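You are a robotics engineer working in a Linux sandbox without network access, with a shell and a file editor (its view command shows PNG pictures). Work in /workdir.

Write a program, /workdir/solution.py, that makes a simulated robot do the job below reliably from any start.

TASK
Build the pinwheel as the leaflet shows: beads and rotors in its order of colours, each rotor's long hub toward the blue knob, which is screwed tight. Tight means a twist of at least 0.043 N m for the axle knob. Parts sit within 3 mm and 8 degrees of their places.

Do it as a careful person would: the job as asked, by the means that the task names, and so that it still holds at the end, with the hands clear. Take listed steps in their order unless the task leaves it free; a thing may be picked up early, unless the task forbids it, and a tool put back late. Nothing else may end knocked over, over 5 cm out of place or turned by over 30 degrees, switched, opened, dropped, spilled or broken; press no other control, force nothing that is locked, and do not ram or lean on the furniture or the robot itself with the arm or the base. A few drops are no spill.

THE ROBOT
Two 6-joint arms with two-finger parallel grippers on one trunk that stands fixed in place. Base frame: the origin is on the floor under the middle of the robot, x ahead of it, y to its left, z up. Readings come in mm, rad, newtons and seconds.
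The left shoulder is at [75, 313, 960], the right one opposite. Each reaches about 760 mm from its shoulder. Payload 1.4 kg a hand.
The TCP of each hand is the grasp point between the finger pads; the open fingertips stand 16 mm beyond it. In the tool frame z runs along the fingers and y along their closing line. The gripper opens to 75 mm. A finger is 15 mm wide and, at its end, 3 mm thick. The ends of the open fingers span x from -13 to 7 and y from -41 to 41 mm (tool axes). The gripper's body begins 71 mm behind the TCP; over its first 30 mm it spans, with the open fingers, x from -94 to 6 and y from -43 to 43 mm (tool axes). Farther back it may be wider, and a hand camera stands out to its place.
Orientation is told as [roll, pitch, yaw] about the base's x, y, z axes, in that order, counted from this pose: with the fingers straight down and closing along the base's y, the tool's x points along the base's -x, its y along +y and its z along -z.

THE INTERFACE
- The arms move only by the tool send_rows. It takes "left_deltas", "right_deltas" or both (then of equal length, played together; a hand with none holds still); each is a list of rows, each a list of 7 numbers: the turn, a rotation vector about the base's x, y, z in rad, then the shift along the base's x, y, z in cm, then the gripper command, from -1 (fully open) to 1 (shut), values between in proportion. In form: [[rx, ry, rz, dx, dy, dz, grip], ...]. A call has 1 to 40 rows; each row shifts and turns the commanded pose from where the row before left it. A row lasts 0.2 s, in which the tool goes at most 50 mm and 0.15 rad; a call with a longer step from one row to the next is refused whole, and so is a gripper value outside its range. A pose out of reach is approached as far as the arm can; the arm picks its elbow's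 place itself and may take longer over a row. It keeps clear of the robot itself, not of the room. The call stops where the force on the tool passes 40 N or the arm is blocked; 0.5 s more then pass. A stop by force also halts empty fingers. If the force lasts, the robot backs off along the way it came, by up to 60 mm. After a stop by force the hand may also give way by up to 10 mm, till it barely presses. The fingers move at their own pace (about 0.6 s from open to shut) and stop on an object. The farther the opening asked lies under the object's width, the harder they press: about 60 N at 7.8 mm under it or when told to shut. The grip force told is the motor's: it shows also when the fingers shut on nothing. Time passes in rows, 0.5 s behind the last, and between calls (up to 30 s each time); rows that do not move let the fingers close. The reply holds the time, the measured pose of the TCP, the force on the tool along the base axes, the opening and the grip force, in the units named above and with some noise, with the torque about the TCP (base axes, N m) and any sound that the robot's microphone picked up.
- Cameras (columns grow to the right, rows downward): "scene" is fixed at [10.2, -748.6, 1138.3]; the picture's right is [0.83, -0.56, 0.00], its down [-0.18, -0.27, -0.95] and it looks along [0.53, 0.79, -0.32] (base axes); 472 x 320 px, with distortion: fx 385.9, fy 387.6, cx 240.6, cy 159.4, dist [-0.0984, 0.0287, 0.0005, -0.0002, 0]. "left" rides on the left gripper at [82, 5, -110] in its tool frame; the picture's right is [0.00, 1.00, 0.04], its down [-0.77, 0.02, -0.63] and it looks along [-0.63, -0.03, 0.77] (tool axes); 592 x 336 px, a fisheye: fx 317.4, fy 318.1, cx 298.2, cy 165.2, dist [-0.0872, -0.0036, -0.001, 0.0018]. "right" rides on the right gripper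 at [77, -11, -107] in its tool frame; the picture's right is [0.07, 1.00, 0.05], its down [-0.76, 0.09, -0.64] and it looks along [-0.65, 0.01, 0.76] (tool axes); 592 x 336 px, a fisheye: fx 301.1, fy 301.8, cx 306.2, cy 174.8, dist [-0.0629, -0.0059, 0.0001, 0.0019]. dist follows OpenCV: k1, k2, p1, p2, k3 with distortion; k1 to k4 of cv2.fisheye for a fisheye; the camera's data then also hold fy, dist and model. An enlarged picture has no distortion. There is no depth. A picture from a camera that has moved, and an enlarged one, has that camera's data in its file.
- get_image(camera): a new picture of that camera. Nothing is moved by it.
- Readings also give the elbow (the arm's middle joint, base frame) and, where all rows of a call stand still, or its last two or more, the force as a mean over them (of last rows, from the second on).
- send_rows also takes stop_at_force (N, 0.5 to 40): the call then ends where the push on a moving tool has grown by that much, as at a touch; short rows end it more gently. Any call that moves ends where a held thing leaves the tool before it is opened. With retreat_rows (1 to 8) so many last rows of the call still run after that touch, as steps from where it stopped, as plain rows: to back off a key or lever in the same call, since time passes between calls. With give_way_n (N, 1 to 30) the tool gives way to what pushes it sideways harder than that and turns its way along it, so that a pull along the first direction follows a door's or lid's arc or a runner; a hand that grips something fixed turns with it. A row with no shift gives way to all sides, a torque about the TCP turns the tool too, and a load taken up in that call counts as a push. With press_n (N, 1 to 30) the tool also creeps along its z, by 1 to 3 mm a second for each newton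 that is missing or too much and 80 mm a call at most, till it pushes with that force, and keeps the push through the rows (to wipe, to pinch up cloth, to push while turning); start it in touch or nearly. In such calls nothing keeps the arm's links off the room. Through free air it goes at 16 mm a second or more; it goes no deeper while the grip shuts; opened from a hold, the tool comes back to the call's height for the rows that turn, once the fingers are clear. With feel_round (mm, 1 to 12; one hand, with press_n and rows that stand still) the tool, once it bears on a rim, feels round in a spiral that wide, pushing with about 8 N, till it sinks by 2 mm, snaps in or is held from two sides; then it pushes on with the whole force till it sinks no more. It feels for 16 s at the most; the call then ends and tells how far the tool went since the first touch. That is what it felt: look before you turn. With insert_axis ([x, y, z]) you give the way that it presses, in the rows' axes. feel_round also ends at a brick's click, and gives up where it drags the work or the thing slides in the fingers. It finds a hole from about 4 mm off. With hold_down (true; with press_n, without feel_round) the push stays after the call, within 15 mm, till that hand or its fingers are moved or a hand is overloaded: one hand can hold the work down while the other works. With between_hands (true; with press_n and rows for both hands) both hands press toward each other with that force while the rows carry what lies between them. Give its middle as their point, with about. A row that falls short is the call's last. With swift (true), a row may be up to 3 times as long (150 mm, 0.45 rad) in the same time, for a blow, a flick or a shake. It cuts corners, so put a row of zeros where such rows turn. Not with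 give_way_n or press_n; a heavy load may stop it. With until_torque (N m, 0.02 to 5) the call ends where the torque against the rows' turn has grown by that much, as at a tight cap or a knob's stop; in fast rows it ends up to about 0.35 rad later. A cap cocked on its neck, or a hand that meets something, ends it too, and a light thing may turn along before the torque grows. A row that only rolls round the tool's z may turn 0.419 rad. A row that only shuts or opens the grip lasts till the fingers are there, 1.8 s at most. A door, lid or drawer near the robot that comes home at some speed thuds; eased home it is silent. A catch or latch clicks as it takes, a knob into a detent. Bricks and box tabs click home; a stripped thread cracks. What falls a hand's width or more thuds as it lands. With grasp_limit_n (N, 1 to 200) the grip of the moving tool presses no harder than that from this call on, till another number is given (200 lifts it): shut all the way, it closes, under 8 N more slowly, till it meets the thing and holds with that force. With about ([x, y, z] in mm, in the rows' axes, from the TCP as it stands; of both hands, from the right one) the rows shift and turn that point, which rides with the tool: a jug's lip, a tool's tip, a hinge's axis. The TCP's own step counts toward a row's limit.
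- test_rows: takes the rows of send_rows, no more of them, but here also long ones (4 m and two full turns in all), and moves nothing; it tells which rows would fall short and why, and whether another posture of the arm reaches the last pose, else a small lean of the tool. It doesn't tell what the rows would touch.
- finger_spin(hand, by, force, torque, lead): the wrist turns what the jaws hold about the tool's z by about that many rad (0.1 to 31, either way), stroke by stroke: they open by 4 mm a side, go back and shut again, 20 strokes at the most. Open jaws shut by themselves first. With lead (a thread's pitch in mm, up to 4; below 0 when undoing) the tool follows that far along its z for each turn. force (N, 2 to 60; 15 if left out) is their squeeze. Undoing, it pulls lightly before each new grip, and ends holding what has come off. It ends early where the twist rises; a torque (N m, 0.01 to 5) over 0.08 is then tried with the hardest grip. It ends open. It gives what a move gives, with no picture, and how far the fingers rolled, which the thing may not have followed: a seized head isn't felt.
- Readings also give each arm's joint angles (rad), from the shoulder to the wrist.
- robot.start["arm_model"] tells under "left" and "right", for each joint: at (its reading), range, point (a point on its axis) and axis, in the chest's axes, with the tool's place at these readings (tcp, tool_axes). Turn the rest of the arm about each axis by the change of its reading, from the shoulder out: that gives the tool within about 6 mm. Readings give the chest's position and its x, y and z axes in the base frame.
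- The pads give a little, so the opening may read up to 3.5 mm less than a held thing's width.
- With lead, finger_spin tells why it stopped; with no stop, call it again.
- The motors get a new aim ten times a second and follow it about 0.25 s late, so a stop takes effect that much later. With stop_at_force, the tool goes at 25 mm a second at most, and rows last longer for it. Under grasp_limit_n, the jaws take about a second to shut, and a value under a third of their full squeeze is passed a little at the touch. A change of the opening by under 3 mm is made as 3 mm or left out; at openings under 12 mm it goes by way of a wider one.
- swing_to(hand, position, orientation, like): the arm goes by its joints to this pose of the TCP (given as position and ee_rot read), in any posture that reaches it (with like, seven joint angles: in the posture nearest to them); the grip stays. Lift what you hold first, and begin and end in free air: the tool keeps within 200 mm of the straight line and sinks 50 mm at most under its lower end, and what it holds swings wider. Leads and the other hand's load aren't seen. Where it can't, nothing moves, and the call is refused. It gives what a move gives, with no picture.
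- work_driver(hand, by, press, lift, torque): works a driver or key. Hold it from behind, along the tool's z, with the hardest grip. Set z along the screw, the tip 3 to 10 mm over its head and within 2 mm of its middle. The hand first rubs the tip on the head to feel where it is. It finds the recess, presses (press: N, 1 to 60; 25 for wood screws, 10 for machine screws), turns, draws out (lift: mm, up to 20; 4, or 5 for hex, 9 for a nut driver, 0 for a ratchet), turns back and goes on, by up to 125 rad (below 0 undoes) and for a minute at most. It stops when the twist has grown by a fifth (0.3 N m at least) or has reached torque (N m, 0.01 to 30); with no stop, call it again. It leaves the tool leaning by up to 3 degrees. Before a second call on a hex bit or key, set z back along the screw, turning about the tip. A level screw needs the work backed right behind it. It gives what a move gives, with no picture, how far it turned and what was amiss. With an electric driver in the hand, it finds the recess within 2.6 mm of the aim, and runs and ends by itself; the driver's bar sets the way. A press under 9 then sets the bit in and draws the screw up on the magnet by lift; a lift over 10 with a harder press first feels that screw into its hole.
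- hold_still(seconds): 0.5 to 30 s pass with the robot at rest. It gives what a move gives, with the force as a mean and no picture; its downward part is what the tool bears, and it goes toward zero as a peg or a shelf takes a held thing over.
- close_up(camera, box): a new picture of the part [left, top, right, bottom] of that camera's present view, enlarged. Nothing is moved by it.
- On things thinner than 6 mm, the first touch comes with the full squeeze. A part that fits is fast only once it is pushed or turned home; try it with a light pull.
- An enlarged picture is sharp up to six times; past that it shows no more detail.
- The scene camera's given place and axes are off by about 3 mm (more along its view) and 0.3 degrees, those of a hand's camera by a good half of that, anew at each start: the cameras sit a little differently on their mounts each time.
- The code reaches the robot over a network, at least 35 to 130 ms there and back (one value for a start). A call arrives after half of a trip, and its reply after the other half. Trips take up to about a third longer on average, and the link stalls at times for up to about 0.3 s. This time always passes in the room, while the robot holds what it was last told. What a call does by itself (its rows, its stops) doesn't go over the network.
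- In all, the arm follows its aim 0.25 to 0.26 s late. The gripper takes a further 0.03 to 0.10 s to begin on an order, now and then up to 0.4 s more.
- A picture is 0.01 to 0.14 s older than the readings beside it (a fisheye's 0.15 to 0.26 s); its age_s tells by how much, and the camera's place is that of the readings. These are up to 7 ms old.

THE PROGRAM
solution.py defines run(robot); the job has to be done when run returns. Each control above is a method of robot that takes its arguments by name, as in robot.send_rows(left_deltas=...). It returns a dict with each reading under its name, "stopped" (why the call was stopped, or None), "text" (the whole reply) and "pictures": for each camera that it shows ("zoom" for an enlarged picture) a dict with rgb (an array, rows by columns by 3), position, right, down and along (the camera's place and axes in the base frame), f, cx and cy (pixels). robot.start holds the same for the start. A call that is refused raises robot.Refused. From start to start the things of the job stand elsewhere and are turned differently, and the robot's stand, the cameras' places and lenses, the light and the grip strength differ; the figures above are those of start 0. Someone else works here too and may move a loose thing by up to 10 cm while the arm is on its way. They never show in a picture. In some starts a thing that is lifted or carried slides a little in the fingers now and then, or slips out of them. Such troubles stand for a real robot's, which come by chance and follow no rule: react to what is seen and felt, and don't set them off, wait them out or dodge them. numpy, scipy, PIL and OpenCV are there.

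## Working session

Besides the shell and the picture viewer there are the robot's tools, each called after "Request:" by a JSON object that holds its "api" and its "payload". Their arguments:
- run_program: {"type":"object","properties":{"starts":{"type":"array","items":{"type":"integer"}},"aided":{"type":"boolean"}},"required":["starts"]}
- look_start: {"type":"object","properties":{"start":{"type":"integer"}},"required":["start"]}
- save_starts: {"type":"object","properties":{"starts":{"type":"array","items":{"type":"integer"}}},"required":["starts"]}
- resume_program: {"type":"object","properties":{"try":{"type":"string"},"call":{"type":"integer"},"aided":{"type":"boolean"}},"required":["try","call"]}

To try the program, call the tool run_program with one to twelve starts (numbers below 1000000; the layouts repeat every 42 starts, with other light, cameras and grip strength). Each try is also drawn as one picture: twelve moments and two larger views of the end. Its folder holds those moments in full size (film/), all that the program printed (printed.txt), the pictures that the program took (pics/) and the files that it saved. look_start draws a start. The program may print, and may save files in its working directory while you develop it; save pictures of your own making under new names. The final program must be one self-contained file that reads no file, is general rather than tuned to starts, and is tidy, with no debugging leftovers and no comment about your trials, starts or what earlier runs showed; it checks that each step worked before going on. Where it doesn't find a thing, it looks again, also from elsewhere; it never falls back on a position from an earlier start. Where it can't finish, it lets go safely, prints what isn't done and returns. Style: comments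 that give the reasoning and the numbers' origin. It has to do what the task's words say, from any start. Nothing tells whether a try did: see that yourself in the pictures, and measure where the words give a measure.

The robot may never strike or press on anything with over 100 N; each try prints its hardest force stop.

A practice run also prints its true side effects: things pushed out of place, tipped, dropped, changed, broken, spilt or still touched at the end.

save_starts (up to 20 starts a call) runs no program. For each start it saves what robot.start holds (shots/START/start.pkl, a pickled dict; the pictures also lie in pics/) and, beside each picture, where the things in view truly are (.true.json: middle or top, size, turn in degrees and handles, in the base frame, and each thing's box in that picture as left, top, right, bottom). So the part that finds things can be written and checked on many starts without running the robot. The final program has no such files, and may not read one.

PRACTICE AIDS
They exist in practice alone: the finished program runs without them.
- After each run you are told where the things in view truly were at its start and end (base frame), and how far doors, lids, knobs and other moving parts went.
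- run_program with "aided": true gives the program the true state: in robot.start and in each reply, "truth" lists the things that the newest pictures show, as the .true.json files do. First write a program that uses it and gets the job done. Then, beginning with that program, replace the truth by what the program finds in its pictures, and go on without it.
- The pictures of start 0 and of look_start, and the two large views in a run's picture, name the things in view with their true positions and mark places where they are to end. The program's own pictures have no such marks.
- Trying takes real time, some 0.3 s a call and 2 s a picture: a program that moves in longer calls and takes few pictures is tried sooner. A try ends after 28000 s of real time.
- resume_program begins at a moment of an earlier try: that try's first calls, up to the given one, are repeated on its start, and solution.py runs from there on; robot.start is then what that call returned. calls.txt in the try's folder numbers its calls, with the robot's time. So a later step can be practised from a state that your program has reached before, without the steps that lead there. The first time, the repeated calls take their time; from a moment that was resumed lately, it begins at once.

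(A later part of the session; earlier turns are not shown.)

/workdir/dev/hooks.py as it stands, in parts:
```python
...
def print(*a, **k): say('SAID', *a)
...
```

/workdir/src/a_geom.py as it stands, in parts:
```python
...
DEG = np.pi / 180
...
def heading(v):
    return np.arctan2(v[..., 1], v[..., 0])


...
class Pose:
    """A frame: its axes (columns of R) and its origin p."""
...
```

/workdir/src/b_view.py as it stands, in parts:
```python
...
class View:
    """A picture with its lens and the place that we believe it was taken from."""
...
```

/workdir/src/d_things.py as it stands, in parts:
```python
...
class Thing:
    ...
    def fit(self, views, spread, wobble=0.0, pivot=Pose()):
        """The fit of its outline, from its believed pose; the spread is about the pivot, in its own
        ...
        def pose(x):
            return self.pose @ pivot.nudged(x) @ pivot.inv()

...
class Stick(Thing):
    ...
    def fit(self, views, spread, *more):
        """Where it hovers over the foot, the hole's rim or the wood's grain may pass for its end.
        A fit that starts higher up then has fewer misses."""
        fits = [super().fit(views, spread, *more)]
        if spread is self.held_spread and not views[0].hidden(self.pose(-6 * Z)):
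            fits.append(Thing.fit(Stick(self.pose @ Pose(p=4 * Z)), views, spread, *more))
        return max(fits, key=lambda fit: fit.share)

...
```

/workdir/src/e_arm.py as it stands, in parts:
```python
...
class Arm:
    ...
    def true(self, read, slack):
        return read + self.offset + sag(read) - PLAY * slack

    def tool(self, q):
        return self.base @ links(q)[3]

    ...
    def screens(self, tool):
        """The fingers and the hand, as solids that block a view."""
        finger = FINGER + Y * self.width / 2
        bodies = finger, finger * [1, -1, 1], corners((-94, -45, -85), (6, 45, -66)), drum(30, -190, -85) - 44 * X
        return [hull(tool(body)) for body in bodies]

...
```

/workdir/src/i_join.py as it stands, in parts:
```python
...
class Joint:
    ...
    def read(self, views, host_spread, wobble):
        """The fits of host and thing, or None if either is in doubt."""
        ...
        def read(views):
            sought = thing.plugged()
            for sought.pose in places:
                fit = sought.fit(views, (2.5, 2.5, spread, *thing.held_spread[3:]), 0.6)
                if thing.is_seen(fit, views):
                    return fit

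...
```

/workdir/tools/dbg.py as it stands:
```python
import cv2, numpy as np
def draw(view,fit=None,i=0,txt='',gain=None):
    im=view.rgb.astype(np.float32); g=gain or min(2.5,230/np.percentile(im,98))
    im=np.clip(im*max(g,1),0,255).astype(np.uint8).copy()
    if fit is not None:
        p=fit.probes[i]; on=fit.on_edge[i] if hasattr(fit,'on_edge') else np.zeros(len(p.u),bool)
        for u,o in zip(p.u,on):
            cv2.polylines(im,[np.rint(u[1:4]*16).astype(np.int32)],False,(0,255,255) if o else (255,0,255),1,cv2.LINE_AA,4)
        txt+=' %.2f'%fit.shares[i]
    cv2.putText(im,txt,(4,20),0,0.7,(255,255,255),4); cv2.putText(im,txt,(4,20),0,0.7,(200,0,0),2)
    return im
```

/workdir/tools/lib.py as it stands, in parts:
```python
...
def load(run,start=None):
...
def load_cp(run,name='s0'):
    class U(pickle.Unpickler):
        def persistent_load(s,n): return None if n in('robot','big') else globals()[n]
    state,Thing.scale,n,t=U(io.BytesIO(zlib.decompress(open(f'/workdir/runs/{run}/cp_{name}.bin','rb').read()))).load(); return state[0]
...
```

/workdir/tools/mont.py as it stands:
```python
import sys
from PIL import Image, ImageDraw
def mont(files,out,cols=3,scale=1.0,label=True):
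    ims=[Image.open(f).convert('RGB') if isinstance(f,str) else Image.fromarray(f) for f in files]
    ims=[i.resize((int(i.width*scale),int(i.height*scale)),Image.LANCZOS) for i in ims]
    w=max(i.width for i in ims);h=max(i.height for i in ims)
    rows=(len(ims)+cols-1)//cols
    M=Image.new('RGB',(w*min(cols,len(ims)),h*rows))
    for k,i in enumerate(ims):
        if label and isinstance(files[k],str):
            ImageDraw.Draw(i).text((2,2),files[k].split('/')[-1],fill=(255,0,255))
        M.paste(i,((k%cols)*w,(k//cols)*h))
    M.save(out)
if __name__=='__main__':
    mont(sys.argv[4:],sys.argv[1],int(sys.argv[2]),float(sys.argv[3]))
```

Request:
{"api": "run_program", "payload": {"starts": [252,253,254,255,256,257,258,260,261,262,263,265]}}

```text
start 252: the program ran to its end; ended at 1822 s after 742 calls; force stops 0; side effects: none; picture: runs/059_start252/film.png
truly, at the start (base frame, mm): pinwheel foot middle [577.0, -6.0, 760.0], turned -73.0 degrees; square stick middle [519.0, 155.0, 761.0], turned 106.0 degrees; axle block middle [531.0, 223.0, 763.0], turned -85.0 degrees; pinwheel rotor middle [563.0, -191.0, 763.0], turned 127.0 degrees; large bead middle [682.0, 378.0, 759.0], turned 26.0 degrees; pinwheel rotor middle [450.0, -318.0, 763.0], turned 27.0 degrees; large bead middle [543.0, 331.0, 764.0], turned 100.0 degrees; pinwheel rotor middle [414.0, -187.0, 763.0], turned 144.0 degrees; large bead middle [535.0, 425.0, 759.0], turned -146.0 degrees; axle spacer middle [489.0, 265.0, 754.0], turned 93.0 degrees; axle spacer middle [415.0, 263.0, 754.0], turned 145.0 degrees; axle knob middle [570.0, -360.0, 757.0], turned -179.0 degrees; stick parts tray middle [523.0, 246.0, 754.0], turned -85.0 degrees; rotor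 tray middle [518.0, -262.0, 752.0], turned -84.0 degrees
truly, at the end (base frame, mm): pinwheel foot middle [577.0, -6.0, 760.0], turned -73.0 degrees; square stick middle [576.0, -7.0, 844.0], turned -163.0 degrees; axle block middle [525.0, -23.0, 931.0], turned -73.0 degrees; pinwheel rotor middle [540.0, -18.0, 935.0], turned 173.0 degrees; large bead middle [576.0, -8.0, 849.0], turned -28.0 degrees; pinwheel rotor middle [516.0, -26.0, 933.0], turned -76.0 degrees; large bead middle [577.0, -7.0, 820.0], turned 110.0 degrees; pinwheel rotor middle [491.0, -33.0, 932.0], turned -69.0 degrees; large bead middle [577.0, -7.0, 790.0], turned 171.0 degrees; axle spacer middle [475.0, -38.0, 931.0], turned -71.0 degrees; axle knob middle [464.0, -41.0, 931.0], turned -74.0 degrees; rotor tray middle [518.0, -262.0, 752.0], turned -84.0 degrees; stick parts tray middle [523.0, 246.0, 754.0], turned -85.0 degrees
[741 1813] SAID The pinwheel is built and its knob is tight.

start 253: the program ran to its end; ended at 1745 s after 706 calls; force stops 0; side effects: none; picture: runs/059_start253/film.png
truly, at the start (base frame, mm): pinwheel foot middle [411.0, -30.0, 757.0], turned -44.0 degrees; square stick middle [382.0, 133.0, 757.0], turned 93.0 degrees; axle block middle [382.0, 176.0, 762.0], turned -76.0 degrees; pinwheel rotor middle [527.0, -226.0, 760.0], turned 8.0 degrees; large bead middle [407.0, 261.0, 761.0], turned -143.0 degrees; pinwheel rotor middle [446.0, -392.0, 760.0], turned -55.0 degrees; large bead middle [283.0, 374.0, 756.0], turned 47.0 degrees; pinwheel rotor middle [361.0, -264.0, 760.0], turned -94.0 degrees; large bead middle [277.0, 292.0, 761.0], turned 120.0 degrees; axle spacer middle [209.0, 195.0, 746.0],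 turned 92.0 degrees; axle spacer middle [350.0, 224.0, 751.0], turned 178.0 degrees; axle knob middle [514.0, -351.0, 754.0], turned -178.0 degrees; stick parts tray middle [369.0, 200.0, 752.0], turned -76.0 degrees; rotor tray middle [486.0, -308.0, 749.0], turned -79.0 degrees; pinwheel leaflet middle [713.0, 53.0, 874.0], turned -73.0 degrees
truly, at the end (base frame, mm): pinwheel foot middle [410.0, -30.0, 757.0], turned -45.0 degrees; square stick middle [410.0, -31.0, 842.0], turned 45.0 degrees; axle block middle [372.0, -71.0, 930.0], turned -45.0 degrees; pinwheel rotor middle [384.0, -59.0, 934.0], turned -44.0 degrees; large bead middle [410.0, -31.0, 847.0], turned -135.0 degrees; pinwheel rotor middle [366.0, -77.0, 932.0], turned 139.0 degrees; large bead middle [410.0, -31.0, 818.0], turned -86.0 degrees; pinwheel rotor middle [348.0, -95.0, 931.0], turned -47.0 degrees; large bead middle [410.0, -30.0, 788.0], turned 165.0 degrees; axle spacer middle [336.0, -108.0, 930.0], turned -42.0 degrees; axle knob middle [328.0, -116.0, 930.0], turned -44.0 degrees; rotor tray middle [485.0, -308.0, 749.0], turned -79.0 degrees; stick parts tray middle [369.0, 200.0, 752.0], turned -76.0 degrees
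[705 1740] SAID The pinwheel is built and its knob is tight.

start 254: the program ran to its end; ended at 1988 s after 820 calls; force stops 0; side effects: none; picture: runs/059_start254/film.png
truly, at the start (base frame, mm): pinwheel foot middle [418.0, -98.0, 752.0], turned 151.0 degrees; square stick middle [402.0, 34.0, 754.0], turned 81.0 degrees; axle block middle [374.0, 96.0, 756.0], turned 68.0 degrees; pinwheel rotor middle [504.0, -305.0, 754.0], turned 44.0 degrees; large bead middle [537.0, 183.0, 751.0], turned 170.0 degrees; pinwheel rotor middle [365.0, -461.0, 754.0], turned 108.0 degrees; large bead middle [355.0, 309.0, 751.0], turned 109.0 degrees; pinwheel rotor middle [346.0, -308.0, 754.0], turned -138.0 degrees; large bead middle [285.0, 235.0, 756.0], turned -42.0 degrees; axle spacer middle [232.0, 99.0, 741.0], turned 117.0 degrees; axle spacer middle [264.0, 37.0, 746.0], turned 103.0 degrees; axle knob middle [612.0, -459.0, 743.0], turned -86.0 degrees; stick parts tray middle [380.0, 136.0, 746.0], turned -85.0 degrees; rotor tray middle [440.0, -369.0, 744.0], turned -89.0 degrees; pinwheel leaflet middle [710.0, -37.0, 869.0], turned -83.0 degrees
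truly, at the end (base frame, mm): pinwheel foot middle [418.0, -98.0, 752.0], turned 151.0 degrees; square stick middle [418.0, -100.0, 835.0], turned -119.0 degrees; axle block middle [393.0, -147.0, 921.0], turned -29.0 degrees; pinwheel rotor middle [401.0, -133.0, 924.0], turned 134.0 degrees; large bead middle [419.0, -100.0, 839.0], turned 118.0 degrees; pinwheel rotor middle [389.0, -155.0, 922.0], turned 156.0 degrees; large bead middle [419.0, -99.0, 811.0], turned 118.0 degrees; pinwheel rotor middle [377.0, -177.0, 921.0], turned -28.0 degrees; large bead middle [419.0, -99.0, 782.0], turned -76.0 degrees; axle spacer middle [369.0, -191.0, 920.0], turned 156.0 degrees; axle knob middle [364.0, -201.0, 920.0], turned 143.0 degrees; rotor tray middle [440.0, -369.0, 744.0], turned -89.0 degrees; stick parts tray middle [377.0, 144.0, 746.0], turned -85.0 degrees
[561 1218] SAID the yellow spacer slipped out of the fingers; starting that step afresh
[819 1981] SAID The pinwheel is built and its knob is tight.

start 255: the program ran to its end; ended at 1892 s after 789 calls; force stops 0; side effects: none; picture: runs/059_start255/film.png
truly, at the start (base frame, mm): pinwheel foot middle [527.0, -79.0, 762.0], turned -138.0 degrees; square stick middle [484.0, 90.0, 765.0], turned -75.0 degrees; axle block middle [452.0, 151.0, 768.0], turned -109.0 degrees; pinwheel rotor middle [591.0, -259.0, 764.0], turned -129.0 degrees; large bead middle [580.0, 345.0, 761.0], turned 14.0 degrees; pinwheel rotor middle [509.0, -400.0, 764.0], turned -56.0 degrees; large bead middle [445.0, 261.0, 766.0], turned 139.0 degrees; pinwheel rotor middle [451.0, -252.0, 764.0], turned 21.0 degrees; large bead middle [359.0, 352.0, 761.0], turned 72.0 degrees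; axle spacer middle [336.0, 220.0, 756.0], turned -6.0 degrees; axle spacer middle [369.0, 117.0, 756.0], turned 68.0 degrees; axle knob middle [594.0, -391.0, 758.0], turned -38.0 degrees; stick parts tray middle [452.0, 178.0, 757.0], turned -70.0 degrees; rotor tray middle [555.0, -328.0, 754.0], turned -80.0 degrees
truly, at the end (base frame, mm): pinwheel foot middle [526.0, -78.0, 762.0], turned -137.0 degrees; square stick middle [526.0, -80.0, 843.0], turned 43.0 degrees; axle block middle [489.0, -116.0, 927.0], turned -47.0 degrees; pinwheel rotor middle [500.0, -105.0, 931.0], turned -49.0 degrees; large bead middle [527.0, -80.0, 848.0], turned 2.0 degrees; pinwheel rotor middle [482.0, -122.0, 929.0], turned 137.0 degrees; large bead middle [527.0, -80.0, 819.0], turned 168.0 degrees; pinwheel rotor middle [464.0, -139.0, 928.0], turned 133.0 degrees; large bead middle [527.0, -79.0, 791.0], turned 56.0 degrees; axle spacer middle [452.0, -150.0, 927.0], turned -49.0 degrees; axle spacer middle [512.0, -94.0, 931.0], turned 131.0 degrees; axle knob middle [444.0, -158.0, 927.0], turned 161.0 degrees; stick parts tray middle [452.0, 178.0, 757.0], turned -70.0 degrees; rotor tray middle [555.0, -328.0, 754.0], turned -80.0 degrees
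[788 1884] SAID The pinwheel is built and its knob is tight.

start 256: the program ran to its end; ended at 517 s after 233 calls; force stops 0; side effects: none; picture: runs/059_start256/film.png
truly, at the start (base frame, mm): pinwheel foot middle [524.0, 51.0, 759.0], turned 148.0 degrees; square stick middle [446.0, 201.0, 761.0], turned 89.0 degrees; axle block middle [470.0, 267.0, 763.0], turned -93.0 degrees; pinwheel rotor middle [611.0, -199.0, 761.0], turned -46.0 degrees; large bead middle [653.0, 364.0, 758.0], turned 50.0 degrees; pinwheel rotor middle [472.0, -254.0, 761.0], turned 136.0 degrees; large bead middle [387.0, 458.0, 758.0], turned 19.0 degrees; pinwheel rotor middle [484.0, -138.0, 761.0], turned 148.0 degrees; large bead middle [477.0, 469.0, 758.0], turned -113.0 degrees; axle spacer middle [364.0, 288.0, 753.0], turned -25.0 degrees; axle spacer middle [363.0, 250.0, 753.0], turned 15.0 degrees; axle knob middle [634.0, -292.0, 755.0], turned -82.0 degrees; stick parts tray middle [465.0, 292.0, 754.0], turned -93.0 degrees; rotor tray middle [558.0, -243.0, 751.0], turned -91.0 degrees
truly, at the end (base frame, mm): pinwheel foot middle [569.0, 30.0, 759.0], turned 170.0 degrees; square stick middle [569.0, 30.0, 841.0], turned 80.0 degrees; axle block middle [470.0, 267.0, 763.0], turned -93.0 degrees; pinwheel rotor middle [611.0, -199.0, 761.0], turned -46.0 degrees; large bead middle [653.0, 364.0, 758.0], turned 50.0 degrees; pinwheel rotor middle [472.0, -254.0, 761.0], turned 136.0 degrees; large bead middle [387.0, 458.0, 758.0], turned 19.0 degrees; pinwheel rotor middle [484.0, -138.0, 761.0], turned 148.0 degrees; large bead middle [477.0, 469.0, 758.0], turned -113.0 degrees; axle spacer middle [364.0, 288.0,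 753.0], turned -25.0 degrees; axle spacer middle [363.0, 250.0, 753.0], turned 15.0 degrees; axle knob middle [634.0, -292.0, 755.0], turned -82.0 degrees; stick parts tray middle [465.0, 292.0, 754.0], turned -93.0 degrees; rotor tray middle [558.0, -243.0, 751.0], turned -91.0 degrees
truly, parts that move: brown carton back bottom flap turns from 90 (shut) to 0 (open) degrees: 0 at the start, 0 to 0 on the way, 0 at the end; brown carton right bottom flap turns from 90 (shut) to 0 (open) degrees: -0 at the start, -0 to -0 on the way, -0 at the end
[187  421] SAID the left arm can't take that pose; starting that step afresh
[232  510] SAID The pinwheel isn't finished: the wooden stick is nowhere to be seen. Fitted so far: nothing; all other parts are still to be fitted.

start 257: the program ran to its end; ended at 1743 s after 753 calls; force stops 0; side effects: none; picture: runs/059_start257/film.png
truly, at the start (base frame, mm): pinwheel foot middle [485.0, 85.0, 751.0], turned -21.0 degrees; square stick middle [477.0, 258.0, 753.0], turned -81.0 degrees; axle block middle [477.0, 310.0, 755.0], turned -80.0 degrees; pinwheel rotor middle [562.0, -120.0, 754.0], turned -2.0 degrees; large bead middle [542.0, 414.0, 755.0], turned -31.0 degrees; pinwheel rotor middle [446.0, -262.0, 754.0], turned -19.0 degrees; large bead middle [348.0, 496.0, 750.0], turned 144.0 degrees; pinwheel rotor middle [414.0, -131.0, 754.0], turned -108.0 degrees; large bead middle [428.0, 506.0, 750.0], turned 77.0 degrees; axle spacer middle [384.0, 347.0, 745.0], turned -131.0 degrees; axle spacer middle [395.0, 279.0, 745.0], turned -43.0 degrees; axle knob middle [745.0, -259.0, 743.0], turned -21.0 degrees; stick parts tray middle [465.0, 333.0, 746.0], turned -80.0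 degrees; rotor tray middle [537.0, -202.0, 744.0], turned -76.0 degrees
truly, at the end (base frame, mm): pinwheel foot middle [484.0, 85.0, 751.0], turned -21.0 degrees; square stick middle [484.0, 83.0, 833.0], turned -111.0 degrees; axle block middle [466.0, 34.0, 918.0], turned -21.0 degrees; pinwheel rotor middle [472.0, 49.0, 921.0], turned 159.0 degrees; large bead middle [485.0, 83.0, 838.0], turned -66.0 degrees; pinwheel rotor middle [463.0, 26.0, 919.0], turned -18.0 degrees; large bead middle [485.0, 84.0, 809.0], turned 26.0 degrees; pinwheel rotor middle [454.0, 3.0, 918.0], turned -23.0 degrees; large bead middle [485.0, 84.0, 781.0], turned 61.0 degrees; axle spacer middle [478.0, 65.0, 922.0], turned 178.0 degrees; axle spacer middle [448.0, -13.0, 917.0], turned 163.0 degrees; axle knob middle [444.0, -23.0, 917.0], turned 32.0 degrees; stick parts tray middle [466.0, 333.0, 746.0], turned -80.0 degrees; rotor tray middle [537.0, -202.0, 744.0], turned -76.0 degrees
[163  383] SAID the fingers missed the wooden stick; starting that step afresh
[752 1735] SAID The pinwheel is built and its knob is tight.

start 258: the program ran to its end; ended at 1994 s after 824 calls; force stops 0; side effects: none; picture: runs/059_start258/film.png
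truly, at the start (base frame, mm): pinwheel foot middle [553.0, -158.0, 747.0], turned -84.0 degrees; square stick middle [528.0, 5.0, 747.0], turned 97.0 degrees; axle block middle [505.0, 89.0, 751.0], turned -66.0 degrees; pinwheel rotor middle [515.0, -352.0, 749.0], turned 35.0 degrees; large bead middle [690.0, 176.0, 746.0], turned -150.0 degrees; pinwheel rotor middle [385.0, -504.0, 749.0], turned -55.0 degrees; large bead middle [552.0, 285.0, 746.0], turned -25.0 degrees; pinwheel rotor middle [373.0, -317.0, 749.0], turned 144.0 degrees; large bead middle [421.0, 297.0, 746.0], turned 3.0 degrees; axle spacer middle [503.0, 37.0, 741.0], turned 50.0 degrees; axle spacer middle [373.0, 98.0, 736.0], turned 180.0 degrees; axle knob middle [570.0, -444.0, 743.0], turned -75.0 degrees; rotor tray middle [464.0, -415.0, 739.0], turned -92.0 degrees; stick parts tray middle [519.0, 107.0, 742.0], turned -93.0 degrees
truly, at the end (base frame, mm): pinwheel foot middle [553.0, -158.0, 747.0], turned -84.0 degrees; square stick middle [551.0, -159.0, 830.0], turned -84.0 degrees; axle block middle [499.0, -166.0, 916.0], turned -84.0 degrees; pinwheel rotor middle [515.0, -164.0, 919.0], turned 78.0 degrees; large bead middle [551.0, -159.0, 835.0], turned -128.0 degrees; pinwheel rotor middle [489.0, -167.0, 918.0], turned -84.0 degrees; large bead middle [551.0, -159.0, 806.0], turned -147.0 degrees; pinwheel rotor middle [465.0, -169.0, 917.0], turned -82.0 degrees; large bead middle [552.0, -158.0, 777.0], turned -13.0 degrees; axle spacer middle [448.0, -171.0, 916.0], turned -84.0 degrees; axle knob middle [437.0, -172.0, 916.0], turned 137.0 degrees; rotor tray middle [464.0, -415.0, 739.0], turned -92.0 degrees; stick parts tray middle [519.0, 106.0,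 742.0], turned -93.0 degrees
[823 1987] SAID The pinwheel is built and its knob is tight.

start 260: the program ran to its end; ended at 1766 s after 748 calls; force stops 0; side effects: none; picture: runs/059_start260/film.png
truly, at the start (base frame, mm): pinwheel foot middle [571.0, -159.0, 758.0], turned -23.0 degrees; square stick middle [462.0, -7.0, 759.0], turned 79.0 degrees; axle block middle [479.0, 72.0, 763.0], turned -92.0 degrees; pinwheel rotor middle [479.0, -412.0, 760.0], turned -60.0 degrees; large bead middle [575.0, 130.0, 763.0], turned -14.0 degrees; pinwheel rotor middle [317.0, -511.0, 760.0], turned 8.0 degrees; large bead middle [510.0, 266.0, 757.0], turned 1.0 degrees; pinwheel rotor middle [358.0, -378.0, 760.0], turned 160.0 degrees; large bead middle [449.0, 280.0, 757.0], turned 55.0 degrees; axle spacer middle [372.0, 46.0, 752.0], turned -123.0 degrees; axle spacer middle [404.0, 171.0, 752.0], turned 37.0 degrees; axle knob middle [506.0, -560.0, 754.0], turned -66.0 degrees; rotor tray middle [418.0, -443.0, 749.0], turned -103.0 degrees; stick parts tray middle [473.0, 97.0, 753.0], turned -92.0 degrees
truly, at the end (base frame, mm): pinwheel foot middle [573.0, -161.0, 758.0], turned -23.0 degrees; square stick middle [571.0, -161.0, 844.0], turned 67.0 degrees; axle block middle [521.0, -141.0, 933.0], turned -113.0 degrees; pinwheel rotor middle [537.0, -148.0, 936.0], turned -113.0 degrees; large bead middle [571.0, -161.0, 849.0], turned -108.0 degrees; pinwheel rotor middle [513.0, -137.0, 935.0], turned -113.0 degrees; large bead middle [572.0, -161.0, 819.0], turned -130.0 degrees; pinwheel rotor middle [489.0, -127.0, 933.0], turned 93.0 degrees; large bead middle [572.0, -161.0, 789.0], turned -51.0 degrees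; axle spacer middle [553.0, -155.0, 937.0], turned -87.0 degrees; axle spacer middle [473.0, -121.0, 932.0], turned 62.0 degrees; axle knob middle [462.0, -116.0, 932.0], turned -119.0 degrees; rotor tray middle [418.0, -443.0, 749.0], turned -103.0 degrees; stick parts tray middle [473.0, 97.0, 753.0], turned -92.0 degrees
[747 1760] SAID The pinwheel is built and its knob is tight.

start 261: the program ran to its end; ended at 1679 s after 713 calls; force stops 0; side effects: none; picture: runs/059_start261/film.png
truly, at the start (base frame, mm): pinwheel foot middle [560.0, -10.0, 756.0], turned -159.0 degrees; square stick middle [448.0, 166.0, 758.0], turned -96.0 degrees; axle block middle [424.0, 236.0, 760.0], turned -103.0 degrees; pinwheel rotor middle [506.0, -226.0, 758.0], turned 169.0 degrees; large bead middle [520.0, 288.0, 760.0], turned -46.0 degrees; pinwheel rotor middle [400.0, -365.0, 758.0], turned 51.0 degrees; large bead middle [453.0, 340.0, 760.0], turned -61.0 degrees; pinwheel rotor middle [371.0, -236.0, 758.0], turned 64.0 degrees; large bead middle [419.0, 430.0, 755.0], turned -176.0 degrees; axle spacer middle [354.0, 305.0, 750.0], turned -11.0 degrees; axle spacer middle [323.0, 210.0, 750.0], turned 165.0 degrees; axle knob middle [522.0, -345.0, 752.0], turned -135.0 degrees; stick parts tray middle [431.0, 252.0, 750.0], turned -88.0 degrees; rotor tray middle [463.0, -279.0, 748.0], turned -77.0 degrees
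truly, at the end (base frame, mm): pinwheel foot middle [560.0, -10.0, 756.0], turned -159.0 degrees; square stick middle [559.0, -11.0, 842.0], turned -69.0 degrees; axle block middle [508.0, -32.0, 931.0], turned -69.0 degrees; pinwheel rotor middle [524.0, -26.0, 934.0], turned 111.0 degrees; large bead middle [559.0, -12.0, 847.0], turned -157.0 degrees; pinwheel rotor middle [500.0, -36.0, 933.0], turned -85.0 degrees; large bead middle [559.0, -11.0, 817.0], turned -73.0 degrees; pinwheel rotor middle [476.0, -45.0, 931.0], turned 109.0 degrees; large bead middle [560.0, -10.0, 787.0], turned 156.0 degrees; axle spacer middle [459.0, -51.0, 930.0], turned -69.0 degrees; axle spacer middle [540.0, -20.0, 935.0], turned -69.0 degrees; axle knob middle [449.0, -55.0, 930.0], turned -71.0 degrees; rotor tray middle [463.0, -279.0, 748.0], turned -77.0 degrees; stick parts tray middle [430.0, 249.0, 750.0], turned -89.0 degrees
[712 1670] SAID The pinwheel is built and its knob is tight.

start 262: the program ran to its end; ended at 2016 s after 803 calls; force stops 0; side effects: none; picture: runs/059_start262/film.png
truly, at the start (base frame, mm): pinwheel foot middle [465.0, -66.0, 763.0], turned -148.0 degrees; square stick middle [401.0, 138.0, 764.0], turned -71.0 degrees; axle block middle [385.0, 205.0, 766.0], turned -71.0 degrees; pinwheel rotor middle [508.0, -251.0, 764.0], turned -41.0 degrees; large bead middle [495.0, 400.0, 762.0], turned 50.0 degrees; pinwheel rotor middle [407.0, -419.0, 764.0], turned 152.0 degrees; large bead middle [373.0, 281.0, 766.0], turned 140.0 degrees; pinwheel rotor middle [366.0, -309.0, 765.0], turned -43.0 degrees; large bead middle [316.0, 401.0, 762.0], turned 54.0 degrees; axle spacer middle [244.0, 237.0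, 756.0], turned 156.0 degrees; axle spacer middle [269.0, 160.0, 756.0], turned 2.0 degrees; axle knob middle [658.0, -280.0, 754.0], turned -131.0 degrees; stick parts tray middle [370.0, 228.0, 756.0], turned -71.0 degrees; rotor tray middle [478.0, -320.0, 754.0], turned -78.0 degrees; pinwheel leaflet middle [720.0, 64.0, 879.0], turned -80.0 degrees
truly, at the end (base frame, mm): pinwheel foot middle [464.0, -65.0, 763.0], turned -148.0 degrees; square stick middle [463.0, -67.0, 848.0], turned -148.0 degrees; axle block middle [418.0, -96.0, 936.0], turned -58.0 degrees; pinwheel rotor middle [432.0, -88.0, 940.0], turned 126.0 degrees; large bead middle [464.0, -67.0, 853.0], turned -48.0 degrees; pinwheel rotor middle [410.0, -101.0, 938.0], turned -58.0 degrees; large bead middle [464.0, -66.0, 823.0], turned 159.0 degrees; pinwheel rotor middle [388.0, -115.0, 937.0], turned 126.0 degrees; large bead middle [464.0, -66.0, 793.0], turned -92.0 degrees; axle spacer middle [373.0, -124.0, 936.0], turned -55.0 degrees; axle knob middle [363.0, -130.0, 936.0], turned -59.0 degrees; rotor tray middle [478.0, -320.0, 754.0], turned -78.0 degrees; stick parts tray middle [369.0, 222.0, 756.0], turned -70.0 degrees
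[802 2010] SAID The pinwheel is built and its knob is tight.

start 263: the program ran to its end; ended at 1892 s after 776 calls; force stops 0; side effects: none; picture: runs/059_start263/film.png
truly, at the start (base frame, mm): pinwheel foot middle [475.0, -106.0, 753.0], turned 62.0 degrees; square stick middle [427.0, 45.0, 752.0], turned -78.0 degrees; axle block middle [422.0, 93.0, 756.0], turned 84.0 degrees; pinwheel rotor middle [481.0, -330.0, 755.0], turned 16.0 degrees; large bead middle [535.0, 228.0, 757.0], turned -148.0 degrees; pinwheel rotor middle [397.0, -480.0, 755.0], turned 44.0 degrees; large bead middle [351.0, 294.0, 752.0], turned 135.0 degrees; pinwheel rotor middle [357.0, -355.0, 756.0], turned 112.0 degrees; large bead middle [259.0, 211.0, 752.0], turned -11.0 degrees; axle spacer middle [327.0, 61.0, 746.0], turned 151.0 degrees; axle spacer middle [394.0, 173.0, 746.0], turned 175.0 degrees; axle knob middle [477.0, -443.0, 749.0], turned 154.0 degrees; stick parts tray middle [435.0, 122.0, 747.0], turned -90.0 degrees; rotor tray middle [463.0, -397.0, 745.0], turned -84.0 degrees; pinwheel leaflet middle [750.0, -107.0, 870.0], turned -92.0 degrees
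truly, at the end (base frame, mm): pinwheel foot middle [475.0, -106.0, 753.0], turned 62.0 degrees; square stick middle [475.0, -107.0, 836.0], turned 152.0 degrees; axle block middle [450.0, -155.0, 923.0], turned -28.0 degrees; pinwheel rotor middle [459.0, -140.0, 926.0], turned 152.0 degrees; large bead middle [476.0, -108.0, 841.0], turned 148.0 degrees; pinwheel rotor middle [446.0, -162.0, 925.0], turned -30.0 degrees; large bead middle [476.0, -107.0, 812.0], turned 134.0 degrees; pinwheel rotor middle [434.0, -185.0, 924.0], turned -24.0 degrees; large bead middle [476.0, -107.0, 783.0], turned -30.0 degrees; axle spacer middle [426.0, -200.0, 923.0], turned -14.0 degrees; axle spacer middle [467.0, -124.0, 927.0], turned 173.0 degrees; axle knob middle [421.0, -210.0, 923.0], turned 37.0 degrees; rotor tray middle [463.0, -397.0, 745.0], turned -84.0 degrees; stick parts tray middle [436.0, 123.0, 747.0], turned -90.0 degrees
[241  563] SAID the white bead isn't where it was; starting that step afresh
[775 1886] SAID The pinwheel is built and its knob is tight.

start 265: the program ran to its end; ended at 1835 s after 795 calls; force stops 0; side effects: none; picture: runs/059_start265/film.png
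truly, at the start (base frame, mm): pinwheel foot middle [459.0, -72.0, 748.0], turned -82.0 degrees; square stick middle [419.0, 102.0, 747.0], turned 93.0 degrees; axle block middle [431.0, 186.0, 751.0], turned 120.0 degrees; pinwheel rotor middle [444.0, -280.0, 750.0], turned 149.0 degrees; large bead middle [586.0, 213.0, 747.0], turned -96.0 degrees; pinwheel rotor middle [299.0, -408.0, 750.0], turned -149.0 degrees; large bead middle [428.0, 388.0, 747.0], turned 94.0 degrees; pinwheel rotor middle [339.0, -225.0, 750.0], turned 61.0 degrees; large bead middle [388.0, 315.0, 751.0], turned -46.0 degrees; axle spacer middle [337.0, 168.0, 742.0], turned -77.0 degrees; axle spacer middle [282.0, 213.0, 737.0], turned 139.0 degrees; axle knob middle [507.0, -442.0, 744.0], turned -21.0 degrees; rotor tray middle [383.0, -320.0, 740.0], turned -94.0 degrees; stick parts tray middle [431.0, 206.0, 742.0], turned -96.0 degrees
truly, at the end (base frame, mm): pinwheel foot middle [459.0, -72.0, 748.0], turned -82.0 degrees; square stick middle [458.0, -72.0, 829.0], turned 98.0 degrees; axle block middle [407.0, -79.0, 913.0], turned -82.0 degrees; pinwheel rotor middle [422.0, -77.0, 916.0], turned -82.0 degrees; large bead middle [458.0, -73.0, 833.0], turned -167.0 degrees; pinwheel rotor middle [398.0, -80.0, 915.0], turned 95.0 degrees; large bead middle [459.0, -73.0, 805.0], turned -40.0 degrees; pinwheel rotor middle [374.0, -83.0, 913.0], turned 94.0 degrees; large bead middle [460.0, -73.0, 777.0], turned -172.0 degrees; axle spacer middle [357.0, -86.0, 913.0], turned -88.0 degrees; axle knob middle [347.0, -87.0, 913.0], turned 101.0 degrees; rotor tray middle [383.0, -320.0, 740.0], turned -94.0 degrees; stick parts tray middle [430.0, 205.0, 742.0],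 turned -96.0 degrees
[794 1828] SAID The pinwheel is built and its knob is tight.
```

```bash
cd /workdir/runs; cut -c1-190 059_start256/log.txt | head -70; ls 059_start256/*.jpg | tail -40 | xargs -n1 basename | tr '\n' ' '; sed -n '/CHECKPOINT s9/,/CHECKPOINT s10/p' 059_start254/log.txt | cut -c1-170
```

```text
[ 61  159] calibrated 0.9889
[138  337] [None, 'green', 'white', 'orange', 'brown', 'yellow', 'orange', 'white', 'green', 'yellow', 'blue']
[138  337] CHECKPOINT s0
[151  358] picked wooden stick left [11.9 -0.  87.5] [-1.   0.  -0.1] w 10.5 11.4 cost 2.5
[159  380]   stick along [ 1.3 -0.1 -6. ] 1.0
[159  380]   measured host [ 0.2  0.2 -0.2] [0.1 0.1 0.1] grasp [ 2.2  0.2 -1. ] [ 0.   0.3 -0. ]
[167  388]   glance [-0.4 -2.9 -2.1] believed [-0.8 -0.2 -2.5]
[181  408]   push 2:71.0 3:69.4 3:67.4 3:65.4 3:63.5 3:61.7 3:58.5 3:55.2 3:51.0 3:50.4 4:50.7 5:50.7 0:51.2
[187  421]   inspected wooden stick 20.693326780667803 [ -6.   -1.5 -20.7] want 23.4
[187  421] SAID the left arm can't take that pose; starting that step afresh
[202  452]   resync left [ -2.8  17.5  -7.9  35.2  61.8 -21.2]
[203  452] find wooden stick False 6 [615.4 -98.5 755.3]
[217  475] find wooden stick False 0 [457.8 465.2 755.3]
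[232  510] find wooden stick False 0 [511.2 -95.8 755.3]
[232  510] Traceback (most recent call last):
  File "solution.py", line 2223, in mount
    join(room, thing, host, depth * Thing.scale)
    ~~~~^^^^^^^^^^^^^^^^^^^^^^^^^^^^^^^^^^^^^^^^
  File "solution.py", line 2215, in join
    if not kind(room, arm, host, spins[cost.argmin()]).complete(depth):
           ~~~~~~~~~~~~~~~~~~~~~~~~~~~~~~~~~~~~~~~~~~~~~~~~~~~~^^^^^^^
  File "solution.py", line 1844, in complete
    return self.leave(depth)
           ~~~~~~~~~~^^^^^^^
  File "solution.py", line 1916, in leave
    seize(self.room, arm, thing, arm.grasp.inv(), -35 * (thing.pose @ arm.grasp.inv()).z)
    ~~~~~^^^^^^^^^^^^^^^^^^^^^^^^^^^^^^^^^^^^^^^^^^^^^^^^^^^^^^^^^^^^^^^^^^^^^^^^^^^^^^^^
  File "solution.py", line 1566, in seize
    room.go(arm, arm.joints(tool.shifted(way)))
    ~~~~~~~^^^^^^^^^^^^^^^^^^^^^^^^^^^^^^^^^^^^
  File "solution.py", line 1247, in go
    path = self.route(arm, goal, margin)
  File "solution.py", line 1206, in route
    raise NoWay(f"the {arm.side} arm can't take that pose")
<run_path>.NoWay: the left arm can't take that pose

During handling of the above exception, another exception occurred:

Traceback (most recent call last):
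  File "solution.py", line 2446, in build
    if not BLOB: return _build(room)
                        ~~~~~~^^^^^^
  File "solution.py", line 2271, in build
    mount(room, *next(step for step in plan if step[0] not in room.built))
    ~~~~~^^^^^^^^^^^^^^^^^^^^^^^^^^^^^^^^^^^^^^^^^^^^^^^^^^^^^^^^^^^^^^^^^
  File "solution.py", line 2440, in mount
    def mount(room, *a): checkpoint('s%d' % (len(room.built) - 1), (room, list(ST))); _mount(room, *a)
                                                                                      ~~~~~~^^^^^^^^^^
  File "solution.py", line 2237, in mount
    find_again(room, thing)
    ~~~~~~~~~~^^^^^^^^^^^^^
  File "solution.py", line 2442, in find_again
    def find_again(room, thing): was = thing.pose; _fa(room, thing); say('found again', thing, pp(thing.pose), 'was', pp(was))
                                                   ~~~^^^^^^^^^^^^^
  File "solution.py", line 2135, in find_again
    raise Trouble(f"the {thing} is nowhere to be seen")
<run_path>.Trouble: the wooden stick is nowhere to be seen

[232  510] SAID The pinwheel isn't finished: the wooden stick is nowhere to be seen. Fitted so far: nothing; all other parts are still to be fitted.
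[233  517] real 623 s, cpu 43 s
f0087_Bead.jpg f0089_Bead.jpg f0091_Bead.jpg f0093_Block.jpg f0095_Block.jpg f0097_Spacer.jpg f0099_Spacer.jpg f0101_Spacer.jpg f0103_Spacer.jpg f0106_Tray.jpg f0108_Tray.jpg f0110_Tray.jpg f0112_Tray.jpg f0114_Tray.jpg f0116_Tray.jpg f0118_Tray.jpg f0120_Rotor.jpg f0122_Rotor.jpg f0124_Rotor.jpg f0126_Rotor.jpg f0128_Rotor.jpg f0130_Rotor.jpg f0132_Knob.jpg f0134_Knob.jpg f0137_Leaflet.jpg f0140_Stick.jpg f0155_Foot.jpg f0155_Stick.jpg f0156_Foot.jpg f0158_Foot.jpg f0158_Stick.jpg f0159_Foot.jpg f0166_Foot.jpg f0166_Stick.jpg f0167_Foot.jpg f0185_Stick.jpg f0187_Stick.jpg f0199_Stick.jpg f0201_Stick.jpg f0203_Stick.jpg [551 1193] CHECKPOINT s9
[561 1218] SAID the yellow spacer slipped out of the fingers; starting that step afresh
[574 1248] found again yellow spacer [223.8  98.3 737.4] z[  0.   0. 100.] was [231.4  90.4 768.6] z[-14.  12.  98.]
[585 1277] picked yellow spacer right [-3.7 -0.  20.2] [ 0.5 -0.  -0.9] w 14.3 15.4 cost 16.5
[595 1313]   measured host [ 0.3  0.6 -0.3] [ 0.2 -0.2  0. ] grasp [ 1.   0.8 -1.4] [ 0.3  0.4 -0.2]
[603 1321]   glance [-0.2  0.  -3.4] believed [-0.9 -1.8 -4.1]
[606 1328]   deep [  0.4   0.8 -17.8] believed [  0.2   0.2 -17.3]
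[614 1348]   inspected yellow spacer 18.638126142288243 [  0.1   0.9 -18.6] want 18.5
[614 1348] CHECKPOINT s10
```

```bash
cd /workdir/runs; python ../tools/mont.py /tmp/m.jpg 4 0.55 059_start256/f0155_Foot.jpg 059_start256/f0159_Foot.jpg 059_start256/f0185_Stick.jpg 059_start256/f0187_Stick.jpg; cat > /tmp/q.py <<'E'
exec(open('/workdir/tools/lib.py').read())
room=load_cp('059_start256','s0'); print(room.built[0].pose.p, heading(room.built[0].pose.x)/DEG)
E
python /tmp/q.py; grep -h "inspected wooden stick\|inspected brown" 05[3-9]_start*/log.txt | sed 's/\[ */[/g' | awk '{print $4,$5, $6-$NF}' | sort -k1,1 -k3,3n | awk '{a[$1]=a[$1] sprintf(" %.1f",$3)} END{for(k in a) print k, a[k]}'
```

```text
[517.07  47.63 775.13] 57.50604126880686
wooden  -3.6 -2.7 -2.2 -1.9 -1.6 -1.0 -0.9 -0.7 -0.7 -0.6 -0.6 -0.5 -0.5 -0.5 -0.4 -0.4 -0.4 -0.4 -0.3 -0.3 -0.2 -0.2 -0.1 0.0 0.1 0.1 0.2 0.2 0.3 0.3 0.4 0.4 0.4 0.5 0.5 0.5 0.6 0.6 0.6 0.6 0.7 0.7 0.7 0.7 0.7 0.7 0.7 0.7 0.8 0.9 1.0 1.1 1.1 1.1 1.2 1.2 1.3 1.4 1.4 1.5 1.5 1.5 1.5 1.6 1.7 1.7 1.8 1.9 2.1 2.1 2.5
brown  -2.4 -1.5 -1.2 -1.2 -1.1 -1.1 -1.0 -1.0 -0.8 -0.8 -0.8 -0.7 -0.7 -0.7 -0.7 -0.7 -0.6 -0.5 -0.5 -0.4 -0.4 -0.4 -0.4 -0.3 -0.3 -0.3 -0.3 -0.3 -0.3 -0.2 -0.2 -0.1 -0.1 -0.1 -0.1 -0.0 -0.0 0.0 0.0 0.1 0.1 0.1 0.1 0.1 0.2 0.2 0.2 0.2 0.3 0.3 0.3 0.3 0.3 0.4 0.4 0.4 0.4 0.4 0.5 0.5 0.6 0.6 0.6 0.7 0.7 0.9 1.1 1.2 1.3
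```

View /tmp/m.jpg

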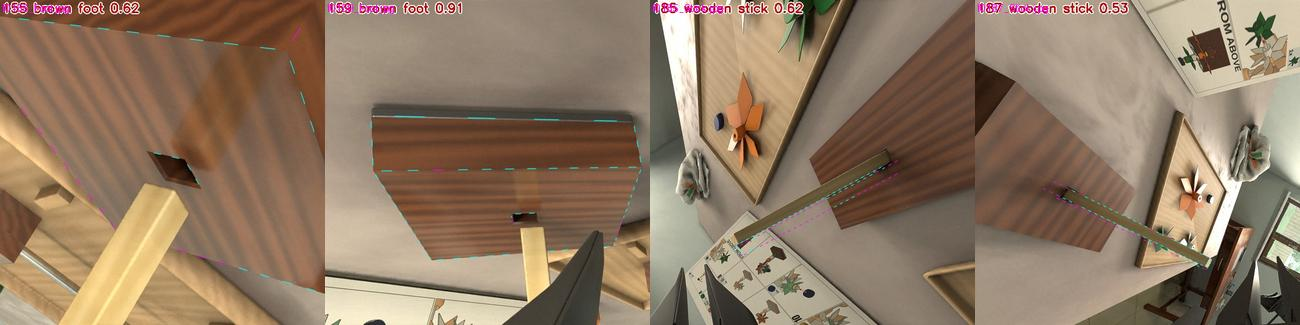

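```bash
cd /workdir/runs; python ../tools/mont.py /tmp/m.jpg 3 0.85 059_start256/f0167_Foot.jpg 059_start256/f0185_Stick.jpg 059_start256/f0187_Stick.jpg; sed -n 165,190p 059_start256/calls.txt | cut -c1-200; cat > /tmp/q.py <<'E'
exec(open('/workdir/tools/lib.py').read())
d='/workdir/runs/059_start256'; room=load_cp('059_start256','s0')
L=pickle.load(open(d+'/log.pkl','rb')); print(L.keys())
F=sorted([f for f in glob.glob(d+'/pics/*.png') if '/000_' not in f],key=lambda f:int(os.path.basename(f).split('_')[0])); E=list(zip(L['views'],F))
def view(e,f):
    j=json.load(open(f[:-3]+'json')); j['rgb']=np.array(Image.open(f).convert('RGB')); v=View(j); v.pose=Pose(e['R'],e['p']); v.screens=e['screens']; v.fits=e['fits']; v.n=e['n']; return v
V=[view(e,f) for e,f in E if 183<=e['n']<=187]
foot=room.built[0]
for v in V:
    v.screens=v.screens[:4]
    f=foot.fit([v],(8,8,0.5,0,0,0.05)); print(v.n,f.share,f.pose.p-foot.pose.p, (heading(f.pose.x)-heading(foot.pose.x))/DEG, v.pose.p)
E
python /tmp/q.py
```

```text
165 388.1 s send_rows
166 388.6 s close_up
167 389.1 s close_up
168 393.7 s send_rows
169 394.9 s send_rows
170 395.9 s send_rows
171 396.9 s send_rows
172 398.0 s send_rows
173 399.0 s send_rows
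174 400.0 s send_rows
175 401.0 s send_rows
176 402.0 s send_rows
177 403.0 s send_rows
178 404.1 s send_rows
179 405.1 s send_rows
180 406.1 s send_rows
181 407.7 s send_rows
182 408.5 s send_rows
183 410.3 s send_rows
184 414.4 s send_rows
185 414.9 s close_up
186 421.0 s send_rows
187 421.5 s close_up
188 426.9 s send_rows
189 427.4 s get_image
190 430.4 s send_rows
dict_keys(['views', 'scale', 'table', 'things', 'arms', 'extra', 'wrench'])
185 0.918918918918919 [  3.73 -14.07   0.68] 13.614537671105543 [387.14  94.78 994.01]
187 0.9782608695652174 [  4.25 -14.52  -0.5 ] 13.59286284671055 [564.08 182.84 980.42]
```

View /tmp/m.jpg

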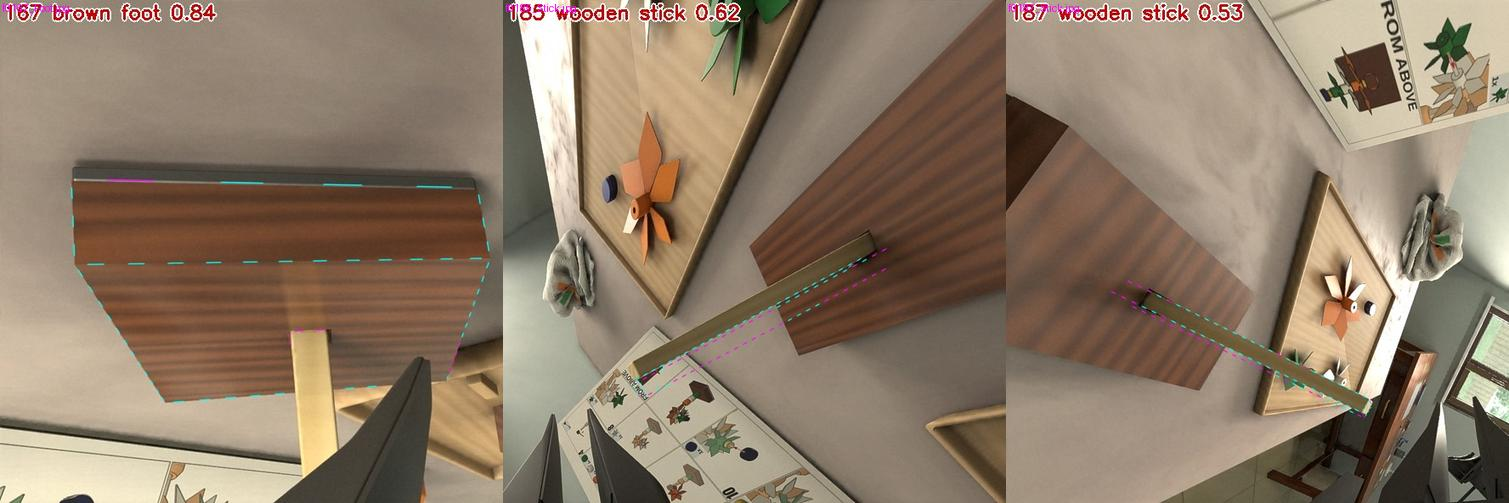

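```bash
cd /workdir/runs; grep -n "WRENCH" ../dev/hooks.py | cut -c1-420; ls 059_start256/film; cat >> /tmp/q.py <<'E'
np.set_printoptions(precision=1,suppress=True,linewidth=200)
for w in L['wrench']:
    if 165<=w[0]<=204: print([np.round(x,1) if not isinstance(x,str) else x for x in w[:3]], end=' '); a=room.left if w[1]=='left' else room.right; T=a.tool(a.true(w[4],0*w[4])); print(T.p, T.z*100, (w[3]-w[4])*1000, *w[5:])
E
python /tmp/q.py
```

```text
62:                     arms={a.side: (a.base.R, a.base.p, a.mount.R, a.mount.p, a.offset) for a in room.arms}, extra=extra, wrench=WRENCH), open('log.pkl', 'wb'))
79:WRENCH = []
83:    WRENCH.append((COUNT[0], self.side, bool(r), self.aim.copy(), self.read.copy(), np.r_[l[self.side + '_wrist_force'], l[self.side + '_moment']])); return r
00_0s.png
01_28s.png
02_48s.png
03_74s.png
04_107s.png
05_147s.png
06_180s.png
07_235s.png
08_294s.png
09_369s.png
10_433s.png
11_517s.png
dict_keys(['views', 'scale', 'table', 'things', 'arms', 'extra', 'wrench'])
185 0.918918918918919 [  3.73 -14.07   0.68] 13.614537671105543 [387.14  94.78 994.01]
187 0.9782608695652174 [  4.25 -14.52  -0.5 ] 13.59286284671055 [564.08 182.84 980.42]Traceback (most recent call last):
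  File "/tmp/q.py", line 14, in <module>
    if 165<=w[0]<=204: print([np.round(x,1) if not isinstance(x,str) else x for x in w[:3]], end=' '); a=room.left if w[1]=='left' else room.right; T=a.tool(a.true(w[4],0*w[4])); print(T.p, T.z*100, (w[3]-w[4])*1000, *w[5:])
                              ~~~~~~~~^^^^^
    return _wrapfunc(a, 'round', decimals=decimals, out=out)
    return _wrapit(obj, method, *args, **kwds)
    result = getattr(arr, method)(*args, **kwds)
numpy._core._exceptions._UFuncOutputCastingError: Cannot cast ufunc 'multiply' output from dtype('float64') to dtype('bool') with casting rule 'same_kind'
```

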